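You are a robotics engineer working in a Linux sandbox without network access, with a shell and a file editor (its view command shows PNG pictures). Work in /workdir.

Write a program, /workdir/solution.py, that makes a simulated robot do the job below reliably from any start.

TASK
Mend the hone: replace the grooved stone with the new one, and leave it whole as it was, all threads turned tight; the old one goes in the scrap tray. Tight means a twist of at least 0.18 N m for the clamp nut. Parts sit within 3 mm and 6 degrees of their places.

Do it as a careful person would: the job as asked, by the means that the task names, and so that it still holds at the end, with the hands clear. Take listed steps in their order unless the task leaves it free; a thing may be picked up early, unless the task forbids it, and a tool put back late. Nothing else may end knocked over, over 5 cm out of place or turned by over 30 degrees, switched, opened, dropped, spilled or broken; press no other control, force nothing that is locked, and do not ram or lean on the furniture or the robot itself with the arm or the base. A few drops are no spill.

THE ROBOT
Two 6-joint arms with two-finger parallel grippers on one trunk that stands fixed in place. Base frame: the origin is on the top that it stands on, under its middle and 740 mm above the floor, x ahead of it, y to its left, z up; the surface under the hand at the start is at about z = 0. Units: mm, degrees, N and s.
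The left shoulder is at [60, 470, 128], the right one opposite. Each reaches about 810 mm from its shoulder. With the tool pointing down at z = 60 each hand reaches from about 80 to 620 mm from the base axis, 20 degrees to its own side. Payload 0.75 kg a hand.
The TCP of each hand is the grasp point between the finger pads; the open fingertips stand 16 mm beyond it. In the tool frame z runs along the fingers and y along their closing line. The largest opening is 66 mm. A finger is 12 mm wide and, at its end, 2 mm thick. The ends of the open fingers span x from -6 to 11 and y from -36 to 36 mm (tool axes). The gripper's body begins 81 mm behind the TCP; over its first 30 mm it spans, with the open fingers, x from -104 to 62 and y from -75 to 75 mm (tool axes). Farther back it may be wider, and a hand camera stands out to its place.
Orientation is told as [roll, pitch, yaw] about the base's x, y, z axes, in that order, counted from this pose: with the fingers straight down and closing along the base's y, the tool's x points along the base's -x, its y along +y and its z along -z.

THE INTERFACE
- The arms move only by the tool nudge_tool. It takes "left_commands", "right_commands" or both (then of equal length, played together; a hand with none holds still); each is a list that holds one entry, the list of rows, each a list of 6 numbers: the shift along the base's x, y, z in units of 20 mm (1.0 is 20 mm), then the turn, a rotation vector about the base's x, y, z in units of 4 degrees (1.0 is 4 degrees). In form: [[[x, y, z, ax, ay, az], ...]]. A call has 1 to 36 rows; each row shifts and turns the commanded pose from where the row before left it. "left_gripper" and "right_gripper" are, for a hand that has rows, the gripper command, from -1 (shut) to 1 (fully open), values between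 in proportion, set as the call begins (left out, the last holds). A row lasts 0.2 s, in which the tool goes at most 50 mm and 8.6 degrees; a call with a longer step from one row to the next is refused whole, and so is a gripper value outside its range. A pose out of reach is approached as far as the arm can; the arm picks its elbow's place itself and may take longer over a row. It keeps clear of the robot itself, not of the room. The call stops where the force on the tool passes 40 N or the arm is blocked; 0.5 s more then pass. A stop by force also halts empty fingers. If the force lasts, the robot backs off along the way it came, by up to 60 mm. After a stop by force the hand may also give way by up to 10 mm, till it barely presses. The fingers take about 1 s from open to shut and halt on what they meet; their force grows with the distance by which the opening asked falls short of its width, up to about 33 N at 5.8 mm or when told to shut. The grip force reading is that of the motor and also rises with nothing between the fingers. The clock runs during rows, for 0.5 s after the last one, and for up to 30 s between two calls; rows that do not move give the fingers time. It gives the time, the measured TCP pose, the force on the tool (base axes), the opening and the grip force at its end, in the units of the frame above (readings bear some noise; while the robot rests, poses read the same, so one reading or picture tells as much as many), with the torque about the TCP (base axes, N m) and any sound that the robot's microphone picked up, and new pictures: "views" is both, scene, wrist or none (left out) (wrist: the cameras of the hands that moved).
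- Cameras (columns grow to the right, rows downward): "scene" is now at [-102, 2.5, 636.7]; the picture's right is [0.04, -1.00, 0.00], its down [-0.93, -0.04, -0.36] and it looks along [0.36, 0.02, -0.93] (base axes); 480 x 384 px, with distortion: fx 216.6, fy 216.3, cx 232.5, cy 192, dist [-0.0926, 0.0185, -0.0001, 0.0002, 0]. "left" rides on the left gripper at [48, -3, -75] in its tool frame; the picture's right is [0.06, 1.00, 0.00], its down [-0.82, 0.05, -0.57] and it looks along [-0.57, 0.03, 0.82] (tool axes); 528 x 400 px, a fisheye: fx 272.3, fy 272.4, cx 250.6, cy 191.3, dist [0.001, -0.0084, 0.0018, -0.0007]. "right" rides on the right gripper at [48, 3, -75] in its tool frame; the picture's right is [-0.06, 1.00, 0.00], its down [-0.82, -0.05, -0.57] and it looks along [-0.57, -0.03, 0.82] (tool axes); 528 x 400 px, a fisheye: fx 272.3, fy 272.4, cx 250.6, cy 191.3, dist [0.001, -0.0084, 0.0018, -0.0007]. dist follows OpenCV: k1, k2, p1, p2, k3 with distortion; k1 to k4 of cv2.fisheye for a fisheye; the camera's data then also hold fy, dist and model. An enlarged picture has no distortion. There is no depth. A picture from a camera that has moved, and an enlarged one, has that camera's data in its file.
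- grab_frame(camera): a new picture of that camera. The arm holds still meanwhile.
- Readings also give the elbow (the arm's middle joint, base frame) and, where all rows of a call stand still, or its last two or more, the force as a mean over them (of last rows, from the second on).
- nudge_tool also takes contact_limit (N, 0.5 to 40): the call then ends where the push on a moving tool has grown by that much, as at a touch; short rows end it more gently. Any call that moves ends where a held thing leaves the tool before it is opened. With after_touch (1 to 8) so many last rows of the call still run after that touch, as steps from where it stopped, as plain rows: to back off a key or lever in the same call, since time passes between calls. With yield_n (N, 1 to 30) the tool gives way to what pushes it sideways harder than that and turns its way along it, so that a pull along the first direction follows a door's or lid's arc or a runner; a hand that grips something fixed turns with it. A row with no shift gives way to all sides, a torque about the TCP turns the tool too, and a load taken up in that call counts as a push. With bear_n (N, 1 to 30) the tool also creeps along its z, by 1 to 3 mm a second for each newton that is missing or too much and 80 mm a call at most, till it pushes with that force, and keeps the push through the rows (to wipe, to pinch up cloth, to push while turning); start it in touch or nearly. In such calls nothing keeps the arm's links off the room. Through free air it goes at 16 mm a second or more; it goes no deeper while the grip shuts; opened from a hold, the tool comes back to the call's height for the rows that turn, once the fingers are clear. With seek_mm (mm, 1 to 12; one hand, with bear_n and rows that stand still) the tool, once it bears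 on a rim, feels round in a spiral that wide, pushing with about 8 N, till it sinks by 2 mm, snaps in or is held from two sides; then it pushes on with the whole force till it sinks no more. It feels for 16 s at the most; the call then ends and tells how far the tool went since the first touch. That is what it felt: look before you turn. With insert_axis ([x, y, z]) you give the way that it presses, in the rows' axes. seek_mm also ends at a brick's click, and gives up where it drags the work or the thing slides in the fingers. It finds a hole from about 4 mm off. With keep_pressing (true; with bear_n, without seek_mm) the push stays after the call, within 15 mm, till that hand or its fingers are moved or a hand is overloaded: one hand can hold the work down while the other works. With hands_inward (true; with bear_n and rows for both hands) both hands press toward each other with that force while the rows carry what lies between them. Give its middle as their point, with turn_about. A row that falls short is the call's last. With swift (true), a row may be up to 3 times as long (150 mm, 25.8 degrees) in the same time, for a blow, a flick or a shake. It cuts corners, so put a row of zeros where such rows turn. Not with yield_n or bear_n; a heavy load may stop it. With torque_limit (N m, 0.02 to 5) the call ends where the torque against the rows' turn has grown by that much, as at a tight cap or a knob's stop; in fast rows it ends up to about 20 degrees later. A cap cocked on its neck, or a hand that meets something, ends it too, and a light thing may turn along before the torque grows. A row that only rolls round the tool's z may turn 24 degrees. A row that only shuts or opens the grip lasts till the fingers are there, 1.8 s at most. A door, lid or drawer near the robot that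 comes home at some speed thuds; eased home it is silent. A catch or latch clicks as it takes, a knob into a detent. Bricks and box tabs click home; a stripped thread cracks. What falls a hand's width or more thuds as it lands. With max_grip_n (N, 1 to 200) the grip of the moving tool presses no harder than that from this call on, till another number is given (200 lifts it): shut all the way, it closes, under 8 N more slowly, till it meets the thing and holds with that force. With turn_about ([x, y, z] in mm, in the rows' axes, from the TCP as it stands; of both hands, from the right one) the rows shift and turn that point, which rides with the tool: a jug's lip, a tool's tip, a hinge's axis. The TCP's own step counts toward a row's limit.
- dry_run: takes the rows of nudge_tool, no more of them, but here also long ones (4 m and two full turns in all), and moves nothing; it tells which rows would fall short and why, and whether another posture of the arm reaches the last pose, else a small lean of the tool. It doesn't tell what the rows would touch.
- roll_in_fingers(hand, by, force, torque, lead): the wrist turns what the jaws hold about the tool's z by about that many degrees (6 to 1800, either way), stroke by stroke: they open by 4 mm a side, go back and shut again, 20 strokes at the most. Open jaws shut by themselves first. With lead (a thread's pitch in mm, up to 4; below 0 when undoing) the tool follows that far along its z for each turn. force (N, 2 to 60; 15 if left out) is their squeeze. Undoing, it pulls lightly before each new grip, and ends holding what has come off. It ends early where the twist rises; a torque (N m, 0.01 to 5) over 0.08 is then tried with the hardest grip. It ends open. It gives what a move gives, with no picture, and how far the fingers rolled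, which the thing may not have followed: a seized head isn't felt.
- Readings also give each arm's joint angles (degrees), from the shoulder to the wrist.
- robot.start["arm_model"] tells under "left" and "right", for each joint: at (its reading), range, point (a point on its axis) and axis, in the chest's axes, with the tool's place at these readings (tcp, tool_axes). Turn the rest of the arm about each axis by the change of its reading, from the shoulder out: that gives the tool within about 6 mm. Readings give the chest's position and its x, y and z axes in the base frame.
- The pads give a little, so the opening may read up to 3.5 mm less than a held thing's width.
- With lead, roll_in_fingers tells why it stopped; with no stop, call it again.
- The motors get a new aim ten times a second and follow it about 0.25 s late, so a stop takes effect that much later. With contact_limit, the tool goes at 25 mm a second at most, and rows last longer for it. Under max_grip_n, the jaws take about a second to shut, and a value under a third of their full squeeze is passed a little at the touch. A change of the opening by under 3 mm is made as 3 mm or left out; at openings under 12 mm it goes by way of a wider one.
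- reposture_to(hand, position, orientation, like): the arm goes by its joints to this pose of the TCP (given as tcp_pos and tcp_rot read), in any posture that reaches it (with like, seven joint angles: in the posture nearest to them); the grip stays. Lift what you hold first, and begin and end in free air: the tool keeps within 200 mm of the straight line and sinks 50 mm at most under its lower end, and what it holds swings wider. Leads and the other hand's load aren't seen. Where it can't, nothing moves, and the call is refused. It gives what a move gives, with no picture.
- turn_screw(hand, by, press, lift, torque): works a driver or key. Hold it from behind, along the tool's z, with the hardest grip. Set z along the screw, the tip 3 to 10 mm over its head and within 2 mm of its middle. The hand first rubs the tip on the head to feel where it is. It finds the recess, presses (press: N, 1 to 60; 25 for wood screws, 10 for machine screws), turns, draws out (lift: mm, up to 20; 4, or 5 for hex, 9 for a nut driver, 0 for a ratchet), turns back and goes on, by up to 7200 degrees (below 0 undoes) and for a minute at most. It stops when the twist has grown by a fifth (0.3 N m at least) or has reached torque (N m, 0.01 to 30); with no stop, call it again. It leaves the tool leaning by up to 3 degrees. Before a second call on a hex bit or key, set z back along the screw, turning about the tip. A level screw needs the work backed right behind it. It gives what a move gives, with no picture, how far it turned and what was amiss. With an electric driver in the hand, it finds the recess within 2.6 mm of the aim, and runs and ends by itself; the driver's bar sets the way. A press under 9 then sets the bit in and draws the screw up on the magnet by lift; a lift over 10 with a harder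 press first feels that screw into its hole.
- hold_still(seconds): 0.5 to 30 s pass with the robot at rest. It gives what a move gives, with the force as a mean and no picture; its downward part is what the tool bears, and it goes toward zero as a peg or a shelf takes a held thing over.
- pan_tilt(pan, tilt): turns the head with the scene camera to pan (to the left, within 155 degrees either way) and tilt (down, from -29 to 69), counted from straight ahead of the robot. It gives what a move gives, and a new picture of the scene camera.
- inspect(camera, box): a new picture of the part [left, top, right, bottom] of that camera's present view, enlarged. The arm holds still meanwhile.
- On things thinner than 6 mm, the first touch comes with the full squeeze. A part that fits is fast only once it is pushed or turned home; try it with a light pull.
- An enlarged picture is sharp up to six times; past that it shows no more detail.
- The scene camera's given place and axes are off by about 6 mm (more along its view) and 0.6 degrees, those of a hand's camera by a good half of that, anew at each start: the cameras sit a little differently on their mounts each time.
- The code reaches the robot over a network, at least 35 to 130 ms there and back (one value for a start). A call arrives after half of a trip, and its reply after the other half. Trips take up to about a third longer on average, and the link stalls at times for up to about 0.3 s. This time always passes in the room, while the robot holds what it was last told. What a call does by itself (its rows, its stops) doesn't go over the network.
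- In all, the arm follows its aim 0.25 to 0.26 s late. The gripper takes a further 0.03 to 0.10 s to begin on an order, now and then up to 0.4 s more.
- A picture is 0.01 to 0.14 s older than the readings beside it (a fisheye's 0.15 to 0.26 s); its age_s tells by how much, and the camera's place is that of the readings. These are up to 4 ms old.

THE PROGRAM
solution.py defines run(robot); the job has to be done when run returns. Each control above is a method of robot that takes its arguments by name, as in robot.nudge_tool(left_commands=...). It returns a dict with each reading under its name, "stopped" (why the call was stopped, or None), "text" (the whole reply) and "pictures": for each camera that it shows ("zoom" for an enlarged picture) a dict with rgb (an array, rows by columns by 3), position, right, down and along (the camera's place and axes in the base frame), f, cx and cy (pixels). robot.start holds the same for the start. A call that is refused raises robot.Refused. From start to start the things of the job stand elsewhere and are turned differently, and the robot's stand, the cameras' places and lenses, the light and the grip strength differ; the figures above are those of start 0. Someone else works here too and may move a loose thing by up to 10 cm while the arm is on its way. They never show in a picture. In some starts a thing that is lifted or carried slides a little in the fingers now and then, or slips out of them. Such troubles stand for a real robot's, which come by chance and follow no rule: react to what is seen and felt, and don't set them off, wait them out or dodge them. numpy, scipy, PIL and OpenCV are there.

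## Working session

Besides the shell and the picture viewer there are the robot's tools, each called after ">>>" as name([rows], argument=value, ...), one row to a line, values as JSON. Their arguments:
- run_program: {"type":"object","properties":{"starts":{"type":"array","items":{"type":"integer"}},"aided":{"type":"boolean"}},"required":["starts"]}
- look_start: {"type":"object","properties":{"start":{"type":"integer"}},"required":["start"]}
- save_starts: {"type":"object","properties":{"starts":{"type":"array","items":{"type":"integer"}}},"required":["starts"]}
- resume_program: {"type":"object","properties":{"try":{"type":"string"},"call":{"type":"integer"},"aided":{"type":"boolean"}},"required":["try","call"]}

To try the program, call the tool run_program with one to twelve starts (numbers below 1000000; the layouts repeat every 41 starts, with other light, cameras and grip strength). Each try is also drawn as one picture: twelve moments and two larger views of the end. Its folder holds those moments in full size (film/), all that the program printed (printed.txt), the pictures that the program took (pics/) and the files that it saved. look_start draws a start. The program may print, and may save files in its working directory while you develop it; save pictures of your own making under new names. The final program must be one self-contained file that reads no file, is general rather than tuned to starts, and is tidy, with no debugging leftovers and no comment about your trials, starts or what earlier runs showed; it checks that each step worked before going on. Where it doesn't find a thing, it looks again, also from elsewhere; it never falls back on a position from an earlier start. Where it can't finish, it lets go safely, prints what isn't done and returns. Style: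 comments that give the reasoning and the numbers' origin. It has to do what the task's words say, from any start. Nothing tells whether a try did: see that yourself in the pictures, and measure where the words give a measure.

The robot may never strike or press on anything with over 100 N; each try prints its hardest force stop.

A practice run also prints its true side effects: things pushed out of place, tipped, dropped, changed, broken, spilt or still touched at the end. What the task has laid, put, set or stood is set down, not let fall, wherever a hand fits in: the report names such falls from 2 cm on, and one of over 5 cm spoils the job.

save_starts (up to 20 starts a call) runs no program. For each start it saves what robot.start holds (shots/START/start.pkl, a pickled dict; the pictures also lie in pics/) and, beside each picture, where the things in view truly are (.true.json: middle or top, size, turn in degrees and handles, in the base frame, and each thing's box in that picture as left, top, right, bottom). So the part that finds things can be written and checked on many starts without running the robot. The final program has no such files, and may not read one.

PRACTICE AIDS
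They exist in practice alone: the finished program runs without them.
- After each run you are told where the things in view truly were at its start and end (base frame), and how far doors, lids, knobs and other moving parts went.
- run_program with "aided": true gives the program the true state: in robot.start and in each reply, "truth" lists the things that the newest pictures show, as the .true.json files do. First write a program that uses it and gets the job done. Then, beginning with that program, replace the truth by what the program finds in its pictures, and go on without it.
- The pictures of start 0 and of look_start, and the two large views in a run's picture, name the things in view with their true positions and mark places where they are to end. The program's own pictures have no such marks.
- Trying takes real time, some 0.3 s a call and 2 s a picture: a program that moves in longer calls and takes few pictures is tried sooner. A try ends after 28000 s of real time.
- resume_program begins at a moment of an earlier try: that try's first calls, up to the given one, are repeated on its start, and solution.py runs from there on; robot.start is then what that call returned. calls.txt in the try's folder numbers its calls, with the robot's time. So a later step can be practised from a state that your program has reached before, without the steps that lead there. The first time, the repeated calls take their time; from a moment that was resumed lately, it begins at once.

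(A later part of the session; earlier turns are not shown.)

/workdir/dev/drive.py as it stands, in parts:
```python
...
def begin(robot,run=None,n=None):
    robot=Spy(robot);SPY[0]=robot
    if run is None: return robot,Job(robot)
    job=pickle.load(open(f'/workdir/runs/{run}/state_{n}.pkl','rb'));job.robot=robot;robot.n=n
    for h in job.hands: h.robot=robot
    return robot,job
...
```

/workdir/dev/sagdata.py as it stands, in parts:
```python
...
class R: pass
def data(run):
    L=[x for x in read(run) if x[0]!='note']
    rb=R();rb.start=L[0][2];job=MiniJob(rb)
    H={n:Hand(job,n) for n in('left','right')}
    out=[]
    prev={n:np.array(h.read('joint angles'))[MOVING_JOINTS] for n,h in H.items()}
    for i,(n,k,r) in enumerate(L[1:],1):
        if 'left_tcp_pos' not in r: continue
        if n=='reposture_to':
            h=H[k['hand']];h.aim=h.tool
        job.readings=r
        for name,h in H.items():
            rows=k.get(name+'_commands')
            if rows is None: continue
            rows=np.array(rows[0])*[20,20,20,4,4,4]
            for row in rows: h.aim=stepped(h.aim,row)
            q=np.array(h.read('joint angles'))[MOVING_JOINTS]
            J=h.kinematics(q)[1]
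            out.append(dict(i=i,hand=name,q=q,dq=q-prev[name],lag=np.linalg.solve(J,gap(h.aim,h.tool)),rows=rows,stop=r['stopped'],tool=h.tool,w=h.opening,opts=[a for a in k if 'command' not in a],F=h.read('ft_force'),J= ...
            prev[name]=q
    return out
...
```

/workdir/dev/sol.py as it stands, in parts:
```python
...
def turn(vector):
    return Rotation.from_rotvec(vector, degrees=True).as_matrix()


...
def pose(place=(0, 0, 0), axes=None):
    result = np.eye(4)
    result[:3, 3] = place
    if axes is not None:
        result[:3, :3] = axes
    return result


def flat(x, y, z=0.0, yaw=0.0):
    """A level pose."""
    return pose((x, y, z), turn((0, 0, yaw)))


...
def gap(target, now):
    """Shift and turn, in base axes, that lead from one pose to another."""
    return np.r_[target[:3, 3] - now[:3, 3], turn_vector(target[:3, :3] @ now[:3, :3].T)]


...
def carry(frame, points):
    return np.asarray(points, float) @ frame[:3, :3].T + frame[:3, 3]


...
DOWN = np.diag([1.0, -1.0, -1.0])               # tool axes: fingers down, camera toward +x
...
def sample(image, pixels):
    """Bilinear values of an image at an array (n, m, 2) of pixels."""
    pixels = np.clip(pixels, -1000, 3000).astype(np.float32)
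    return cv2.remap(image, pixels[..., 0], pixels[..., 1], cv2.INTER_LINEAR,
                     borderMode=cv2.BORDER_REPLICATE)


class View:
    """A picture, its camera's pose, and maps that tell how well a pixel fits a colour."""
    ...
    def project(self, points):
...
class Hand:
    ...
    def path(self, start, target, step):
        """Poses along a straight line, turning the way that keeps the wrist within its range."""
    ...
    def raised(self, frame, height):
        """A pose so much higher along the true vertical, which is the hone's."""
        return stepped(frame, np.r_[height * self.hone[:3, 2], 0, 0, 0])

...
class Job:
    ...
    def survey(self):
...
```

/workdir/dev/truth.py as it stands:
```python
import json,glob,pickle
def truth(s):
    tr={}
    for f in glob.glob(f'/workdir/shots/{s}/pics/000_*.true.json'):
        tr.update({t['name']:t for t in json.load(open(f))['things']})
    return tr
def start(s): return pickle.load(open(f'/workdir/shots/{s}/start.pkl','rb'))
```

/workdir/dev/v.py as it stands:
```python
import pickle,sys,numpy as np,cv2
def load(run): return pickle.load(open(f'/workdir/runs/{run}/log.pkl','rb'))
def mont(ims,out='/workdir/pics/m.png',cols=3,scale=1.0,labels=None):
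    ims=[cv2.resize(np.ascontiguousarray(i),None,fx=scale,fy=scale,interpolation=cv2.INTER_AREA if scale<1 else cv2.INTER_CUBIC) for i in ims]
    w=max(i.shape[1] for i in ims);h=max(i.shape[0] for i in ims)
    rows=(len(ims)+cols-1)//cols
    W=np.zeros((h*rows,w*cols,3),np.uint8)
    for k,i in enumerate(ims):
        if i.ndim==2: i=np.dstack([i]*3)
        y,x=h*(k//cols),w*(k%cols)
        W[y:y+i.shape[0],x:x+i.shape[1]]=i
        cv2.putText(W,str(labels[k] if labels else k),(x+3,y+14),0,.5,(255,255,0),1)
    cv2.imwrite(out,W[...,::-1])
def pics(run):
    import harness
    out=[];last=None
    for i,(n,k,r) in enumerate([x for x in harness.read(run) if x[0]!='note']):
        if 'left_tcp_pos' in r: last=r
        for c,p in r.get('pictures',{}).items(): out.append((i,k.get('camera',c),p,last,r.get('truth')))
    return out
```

```bash
cd /workdir/dev; sed -i 's/def data(run):/def data(run,dec=9):/; s/rows=np.array(rows\[0\])\*/rows=np.round(np.array(rows[0]),dec)*/' sagdata.py; python3 - <<'E'
from sagdata import *
for s in (2,4,5,6,10):
  for dec in (9,2):
    D=data(f'032_start{s}',dec)
    print(s,dec,[(d['i'],d['hand'][0],len(d['rows']),round(float(d['lag'][0]),2)) for d in D if d['tool'][2,3]>250 and d['i']>6])
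E
grep -m1 -A0 '^183' ../runs/032_start10/calls.txt | cut -c1-900
```

```text
2 9 [(17, 'l', 26, -0.2), (142, 'r', 28, -0.6), (163, 'r', 32, 0.16), (190, 'l', 25, 0.05)]
2 2 [(17, 'l', 26, -0.06), (142, 'r', 28, -0.39), (163, 'r', 32, 0.57), (190, 'l', 25, -0.01)]
4 9 [(17, 'r', 26, 0.35), (158, 'l', 32, 0.4), (188, 'r', 25, -0.09), (364, 'l', 25, -0.46)]
4 2 [(17, 'r', 26, 0.44), (158, 'l', 32, 1.9), (188, 'r', 25, -0.19), (364, 'l', 25, -0.73)]
5 9 [(17, 'l', 27, 0.17), (154, 'r', 29, -0.11), (189, 'l', 26, 0.17), (367, 'r', 29, -0.12)]
5 2 [(17, 'l', 27, 0.2), (154, 'r', 29, 0.57), (189, 'l', 26, 0.08), (367, 'r', 29, -0.24)]
6 9 [(17, 'r', 29, -0.07), (201, 'l', 35, 0.16), (233, 'r', 28, -0.28), (429, 'l', 25, -0.34)]
6 2 [(17, 'r', 29, -0.22), (201, 'l', 35, 1.12), (233, 'r', 28, -0.43), (429, 'l', 25, -0.82)]
10 9 [(17, 'l', 27, 0.51), (183, 'r', 35, 0.9), (218, 'l', 26, -0.42)]
10 2 [(17, 'l', 27, 0.55), (183, 'r', 35, 2.37), (218, 'l', 26, -0.54)]
183 304.4 s nudge_tool
```

```bash
cd /workdir/dev; python3 - <<'E'
import pickle,numpy as np
np.set_printoptions(precision=2,suppress=True,linewidth=200)
A=pickle.load(open('/tmp/sag.pkl','rb'))
for j,name in((1,'shoulder'),(2,'elbow'),(4,'wrist'),(0,'waist')):
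    print(name)
    X=np.vstack([a[a[:,0]>6] for a in A.values() if len(a)])
    X=X[(X[:,7+j]!=0)&(np.abs(X[:,1+j])<3)]
    for w in(1,-1):
        Y=X[X[:,7+j]==w]
        print(' way',w,[ (lo,len(y),round(float(np.median(y[:,1+j])),2),round(float(y[:,1+j].std()),2)) for lo in(150,230,310,390,440,500) for y in [Y[(Y[:,14]>=lo)&(Y[:,14]<{150:230,230:310,310:390,390:440,440:500,500:700}[lo])]] if len(y)])
for k,a in A.items():
    a=a[(a[:,0]>6)&(a[:,14]>380)&(a[:,14]<500)]
    print(k,[ (np.median(a[a[:,7+j]==w][:,1+j]).round(2) if (a[:,7+j]==w).any() else None) for j in(1,2,4) for w in(1,-1)])
E
```

```text
shoulder
 way 1 [(150, 22, 0.07, 0.35), (230, 18, 0.11, 0.13), (310, 24, -0.02, 0.18), (390, 37, -0.12, 0.13), (440, 56, -0.22, 0.21), (500, 19, -0.12, 0.29)]
 way -1 [(150, 7, -0.94, 0.13), (230, 9, -1.01, 0.14), (310, 10, -1.41, 0.16), (390, 14, -1.67, 0.15), (440, 26, -1.89, 0.24), (500, 6, -2.18, 0.31)]
elbow
 way 1 [(150, 22, -0.01, 0.27), (230, 18, -0.28, 0.19), (310, 24, -0.24, 0.31), (390, 40, -0.2, 0.18), (440, 62, -0.15, 0.33), (500, 19, -0.41, 0.54)]
 way -1 [(150, 7, -0.89, 0.14), (230, 9, -0.99, 0.16), (310, 10, -0.77, 0.17), (390, 13, -0.88, 0.16), (440, 21, -0.87, 0.36), (500, 10, -0.9, 0.48)]
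wrist
 way 1 [(150, 7, 0.16, 0.15), (230, 9, 0.19, 0.19), (310, 10, 0.15, 0.16), (390, 13, 0.22, 0.11), (440, 21, 0.17, 0.19), (500, 10, 0.32, 0.27)]
 way -1 [(150, 22, -0.23, 0.57), (230, 18, -0.17, 0.15), (310, 23, -0.1, 0.18), (390, 40, -0.18, 0.15), (440, 62, -0.14, 0.2), (500, 19, -0.08, 0.29)]
waist
 way 1 [(150, 11, 0.08, 0.18), (230, 8, 0.1, 0.26), (310, 9, 0.12, 0.07), (390, 13, 0.19, 0.12), (440, 15, 0.24, 0.11), (500, 4, 0.17, 0.06)]
 way -1 [(150, 10, -0.05, 0.23), (230, 8, -0.19, 0.19), (310, 7, -0.21, 0.21), (390, 19, -0.12, 0.09), (440, 24, -0.13, 0.07), (500, 6, -0.16, 0.07)]
(0, 'left') [np.float64(-0.15), np.float64(-1.83), np.float64(-0.16), None, None, np.float64(-0.21)]
(0, 'right') [np.float64(-0.13), np.float64(-1.61), np.float64(-0.09), np.float64(-1.08), np.float64(0.16), np.float64(-0.29)]
(2, 'left') [np.float64(-0.16), np.float64(-1.67), np.float64(-0.18), np.float64(-0.92), np.float64(0.31), np.float64(-0.1)]
(2, 'right') [np.float64(-0.25), np.float64(-2.07), np.float64(0.03), np.float64(-0.63), np.float64(0.19), np.float64(-0.19)]
(3, 'left') [np.float64(-0.12), np.float64(-1.77), np.float64(-0.16), None, None, np.float64(-0.13)]
(3, 'right') [np.float64(-0.12), np.float64(-1.89), np.float64(-0.36), np.float64(-0.92), np.float64(0.2), np.float64(-0.09)]
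(4, 'left') [np.float64(-0.15), np.float64(-1.89), np.float64(-0.24), np.float64(-0.79), np.float64(0.33), np.float64(-0.18)]
(4, 'right') [np.float64(-0.15), np.float64(-1.55), np.float64(-0.2), np.float64(-1.07), np.float64(0.31), np.float64(-0.21)]
(5, 'left') [np.float64(-0.01), np.float64(-1.66), np.float64(-0.35), np.float64(-0.88), np.float64(0.26), np.float64(-0.26)]
(5, 'right') [np.float64(-0.22), np.float64(-1.98), np.float64(-0.13), np.float64(-0.8), np.float64(0.21), np.float64(-0.16)]
(6, 'left') [np.float64(-0.2), np.float64(-1.84), np.float64(-0.25), np.float64(-0.9), np.float64(0.14), np.float64(-0.04)]
(6, 'right') [np.float64(-0.33), np.float64(-1.71), np.float64(-0.04), np.float64(-0.87), np.float64(0.27), np.float64(-0.26)]
(8, 'left') [np.float64(-0.23), None, np.float64(-0.05), None, None, np.float64(-0.1)]
(8, 'right') [np.float64(-0.29), np.float64(-1.91), np.float64(0.06), np.float64(-0.71), np.float64(0.26), np.float64(-0.27)]
(10, 'left') [np.float64(-0.06), np.float64(-1.85), np.float64(-0.25), np.float64(-0.43), np.float64(-0.0), np.float64(-0.11)]
(10, 'right') [np.float64(0.02), np.float64(-1.68), np.float64(-0.4), np.float64(-1.19), np.float64(0.1), np.float64(-0.0)]
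```

```bash
cd /workdir/dev; grep -n -B1 -A3 'fit 0.[56]' ../runs/032_start10/printed.txt | head -30; python3 - <<'E'
from v import *
from sol import *
ims=[];lab=[]
for run,lo,hi in(('032_start10',160,165),('032_start2',136,147)):
    for i,c,p,last,tr in pics(run):
        if lo<=i<=hi and c!='scene' and len(ims)<8:
            V=View(p);ims+=[p['rgb'],(V.maps['orange']*255).astype(np.uint8)];lab+=[f'{run} {i}','']
mont(ims,cols=4,scale=0.7,labels=lab)
E
```

```text
16-== state 115 t 193.3 undo the nut
17:    fit 0.69 [ 0.  -0.1 -0.2 -0.   0.2  0. ]
18:    fit 0.69 [-0.7 -1.5  0.1 -0.6  0.6  0.4]
19-== state 129 t 214.5 set the nut aside
20-    fit 0.89 [ 0.  -0.5 -0.1  0.   0.   0.1]
21-    fit 1.00 [ 1.3 -0.   1.1  0.   0.6  0.6]
--
24-    fit 0.89 [-0.2 -0.2 -1.2 -0.   0.   0.5]
25:    fit 0.59 [-0.4  0.1  1.   0.   0.2 -0.5]
26:    fit 0.58 [-6.9  0.5  4.6  0.2  4.4 -0.5]
27-    search tray 0.95 [   7. -166.] -66
28:    fit 0.61 [-0.1 -0.1 -0.2  0.   0.1 -0.1]
29:    fit 0.61 [ 0.5 -0.1 -0.5 -0.  -0.3 -0.1]
30-== state 183 t 304.4 scrap the grooved stone
31-    search stone 0.98 [ 98. 286.] 120
32-    fit 1.00 [ 2.2 -0.6 -3.1  0.1 -0.7 -0.6]
```

View /workdir/pics/m.png

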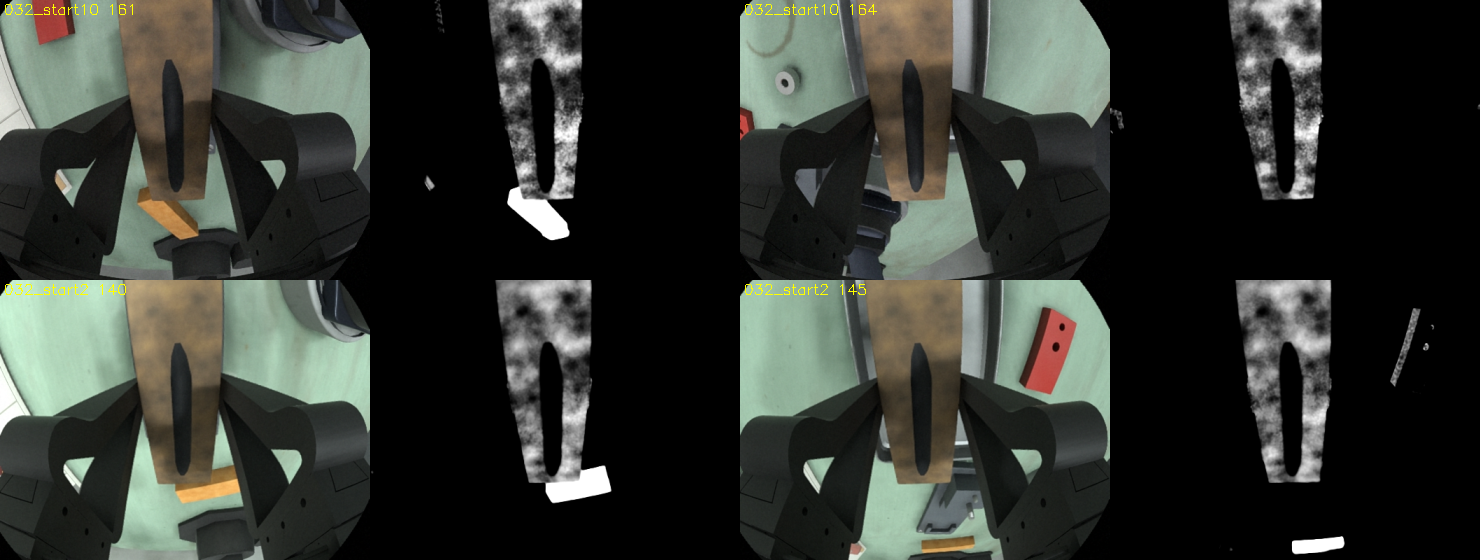

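```bash
cd /workdir/dev; python3 - <<'E'
from v import *
from sol import *
from truth import *
np.set_printoptions(precision=2,suppress=True,linewidth=200)
def ratios(V):
    r,g,b=np.moveaxis(np.log(cv2.GaussianBlur(V.image,(0,0),0.8)+8),2,0);return r,g,b
for s in (0,2,3,4,5,6,8,10):
    for i,c,p,last,tr in pics(f'032_start{s}'):
        if c=='scene' or i<100 or p['f']>400: continue
        V=View(p)
        if V.maps['orange'][20:60,215:275].mean()>0.1 and 33<last[c+'_gripper_width']<37:
            r,g,b=ratios(V);S=np.s_[5:70,205:285]
            tb=V.maps['table']>0.9
            print(s,i,c,'r-b',np.percentile((r-b)[S],[2,50,98]),'r-g',np.percentile((r-g)[S],[2,50,98]),'g-b',np.percentile((g-b)[S],[2,50,98]),'| table r-b',np.median((r-b)[tb]).round(2),'r-g',np.median((r-g)[tb]).round(2))
            break
print('scene')
for s in range(0,41,3):
    V=View(start(s)['pictures']['scene']);t=truth(s);r,g,b=ratios(V);out=[]
    for n in('grooved stone','new stone'):
        F=flat(*t[n]['centre'],t[n]['yaw']);px=V.project(carry(F,[[(x,y,13) for x in range(-55,40,5) for y in(-10,0,10)]]))
        out+=[np.percentile(sample(m,px),[15,50,85]) for m in(r-b,r-g)]
    print(s,*out)
E
```

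```text
0 167 right r-b [0.34 0.43 0.52] r-g [0.13 0.18 0.2 ] g-b [0.2  0.26 0.33] | table r-b -0.0 r-g -0.14
2 140 right r-b [0.28 0.37 0.46] r-g [0.09 0.13 0.15] g-b [0.19 0.24 0.32] | table r-b -0.05 r-g -0.18
4 137 left r-b [0.3  0.39 0.5 ] r-g [0.12 0.16 0.2 ] g-b [0.18 0.22 0.31] | table r-b -0.0 r-g -0.13
5 133 right r-b [0.41 0.5  0.58] r-g [0.18 0.22 0.23] g-b [0.23 0.28 0.36] | table r-b 0.08 r-g -0.09
6 180 left r-b [0.35 0.44 0.54] r-g [0.15 0.19 0.22] g-b [0.2  0.25 0.33] | table r-b 0.02 r-g -0.12
8 158 right r-b [0.31 0.39 0.49] r-g [0.12 0.16 0.18] g-b [0.19 0.24 0.31] | table r-b -0.04 r-g -0.17
10 161 right r-b [0.3  0.38 0.48] r-g [0.13 0.17 0.2 ] g-b [0.17 0.21 0.29] | table r-b -0.04 r-g -0.14
scene
0 [0.34 0.41 0.46] [0.14 0.17 0.18] [0.72 0.93 0.96] [0.25 0.34 0.35]
3 [0.29 0.33 0.38] [0.13 0.14 0.15] [0.68 0.84 0.86] [0.24 0.31 0.31]
6 [0.34 0.39 0.43] [0.16 0.17 0.2 ] [0.88 0.91 0.93] [0.33 0.34 0.35]
9 [0.25 0.31 0.38] [0.12 0.14 0.17] [0.8  0.83 0.86] [0.3  0.31 0.32]
12 [0.36 0.39 0.46] [0.16 0.17 0.2 ] [0.69 0.93 0.96] [0.25 0.35 0.36]
15 [0.01 0.25 0.39] [-0.11  0.1   0.16] [0.03 0.38 0.86] [-0.14  0.07  0.31]
18 [0.3  0.33 0.36] [0.15 0.15 0.17] [0.81 0.88 0.9 ] [0.31 0.33 0.34]
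21 [0.21 0.34 0.42] [0.09 0.14 0.21] [0.79 0.83 0.85] [0.29 0.3  0.31]
24 [0.29 0.33 0.4 ] [0.09 0.11 0.14] [0.56 0.86 0.9 ] [0.15 0.28 0.3 ]
27 [0.27 0.33 0.38] [0.11 0.13 0.14] [0.49 0.82 0.87] [0.14 0.29 0.31]
30 [0.26 0.39 0.42] [0.11 0.16 0.18] [0.88 0.91 0.92] [0.32 0.33 0.34]
33 [0.33 0.46 0.49] [0.16 0.2  0.21] [0.93 0.97 1.01] [0.35 0.37 0.38]
36 [0.28 0.32 0.38] [0.12 0.15 0.17] [0.81 0.84 0.86] [0.31 0.31 0.32]
39 [0.12 0.3  0.42] [0.05 0.15 0.2 ] [0.84 0.91 0.94] [0.31 0.34 0.35]
```

```bash
cd /workdir; grep -i -m3 refus runs/032_start8/printed.txt | cut -c1-400; cat > solution.py <<'E'
import sys; sys.path.insert(0,'/workdir/dev')
from drive import *
def run(robot):
    robot,job=begin(robot)
    job.survey();h=job.far;h.hone=job.hone
    def ok(T):
        ps=h.path(h.tool,h.raised(T,90),200)+[T]
        rows=[gap(b,a)/[20,20,20,4,4,4] for a,b in zip([h.tool]+ps,ps)]
        r=robot.dry_run(**{f'{h.name}_commands':[np.array(rows).tolist()]})
        return r['text']
    def grasp(r,axis,off,pitch,roll,yaw,flip,b=-72):
        S=flat(*h.shoulder,13,b)@flat(r,0,0,axis)
        return S@flat(off,0,11,yaw)@pose(axes=turn((roll,0,0))@turn((0,pitch,0)))@flat(0,0,0,flip)@pose(axes=DOWN)
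    print(ok(grasp(160,90,0,0,0,0,0)));print(ok(grasp(200,90,0,0,0,0,0)))
    for off,pitch,roll,yaw in [(0,0,0,0),(45,0,0,0),(0,30,0,0),(25,20,0,0),(45,30,0,0),(45,45,0,0),(0,0,0,-30),(45,0,0,-25),(45,30,0,-25),(0,0,10,0),(45,30,8,0)]:
        res=[]
        for flip in(0,180):
            lo,hi=70,198
            while hi-lo>4:
                m=(lo+hi)//2
                if 'every row is in reach' in ok(grasp(m,90,off,pitch,roll,yaw,flip)): hi=m
                else: lo=m
            res.append(hi)
        print(off,pitch,roll,yaw,res)
    for axis in(0,30,45,60):
        res=[]
        for flip in(0,180):
          for off,pitch in((0,0),(45,0),(45,30)):
            lo,hi=70,198
            while hi-lo>4:
                m=(lo+hi)//2
                if 'every row is in reach' in ok(grasp(m,axis,off,pitch,0,0,flip)): hi=m
                else: lo=m
            res.append(hi)
        print('axis',axis,res)
E
```

```text
Refused: it found no way there; nothing moved
```

>>> run_program(starts=[0], aided=true)

```text
start 0: the program crashed; ended at 23 s after 130 calls; force stops 0; side effects: none; picture: runs/036_start0/film.png
truly, at the start (base frame, mm): new stone middle [109.0, 317.0, 13.0], turned 39.0 degrees; stone clamp middle [95.0, -51.0, 45.0], turned -90.0 degrees; clamp nut middle [95.0, -59.0, 59.0], turned -90.0 degrees; grooved stone middle [95.0, 25.0, 25.0], turned -90.0 degrees; tray top [12.0, -238.0, 4.0], turned -98.0 degrees; honing leaflet middle [316.0, -89.0, 133.0], turned -90.0 degrees; scrap tray middle [12.0, -238.0, 13.0], turned -98.0 degrees
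truly, at the end (base frame, mm): new stone middle [109.0, 317.0, 13.0], turned 39.0 degrees; stone clamp middle [95.0, -51.0, 45.0], turned -90.0 degrees; clamp nut middle [95.0, -59.0, 59.0], turned -90.0 degrees; grooved stone middle [95.0, 25.0, 25.0], turned -90.0 degrees; tray top [12.0, -238.0, 4.0], turned -98.0 degrees; honing leaflet middle [316.0, -89.0, 133.0], turned -90.0 degrees; middling rawhide disc middle [155.0, -700.0, 7.0], turned -90.0 degrees; scrap tray middle [12.0, -238.0, 13.0], turned -98.0 degrees
left hand would fall short: row 23 (row 23: the arm would meet the robot's body; short by 35.0 mm and 0.0 degrees; no clear posture reaches the last pose from here; it does with the tool turned by [14.0, 5.0, 0.0] degrees about the base axes)
every row is in reach
0 0 0 0 [170, 170]
45 0 0 0 [170, 170]
0 30 0 0 [178, 182]
25 20 0 0 [170, 170]
45 30 0 0 [166, 166]
45 45 0 0 [162, 162]
0 0 0 -30 [174, 170]
45 0 0 -25 [174, 174]
45 30 0 -25 [150, 150]
0 0 10 0 [162, 162]
45 30 8 0 [162, 158]
Traceback (most recent call last):
  File "solution.py", line 32, in run
    if 'every row is in reach' in ok(grasp(m,axis,off,pitch,0,0,flip)): hi=m
                                  ~~^^^^^^^^^^^^^^^^^^^^^^^^^^^^^^^^^^
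  File "solution.py", line 9, in ok
    r=robot.dry_run(**{f'{h.name}_commands':[np.array(rows).tolist()]})
  File "/workdir/dev/harness.py", line 10, in f
    r=getattr(s._r,name)(**k);s.n+=1
Refused: the rows must be a list of 1 to 36 entries
```

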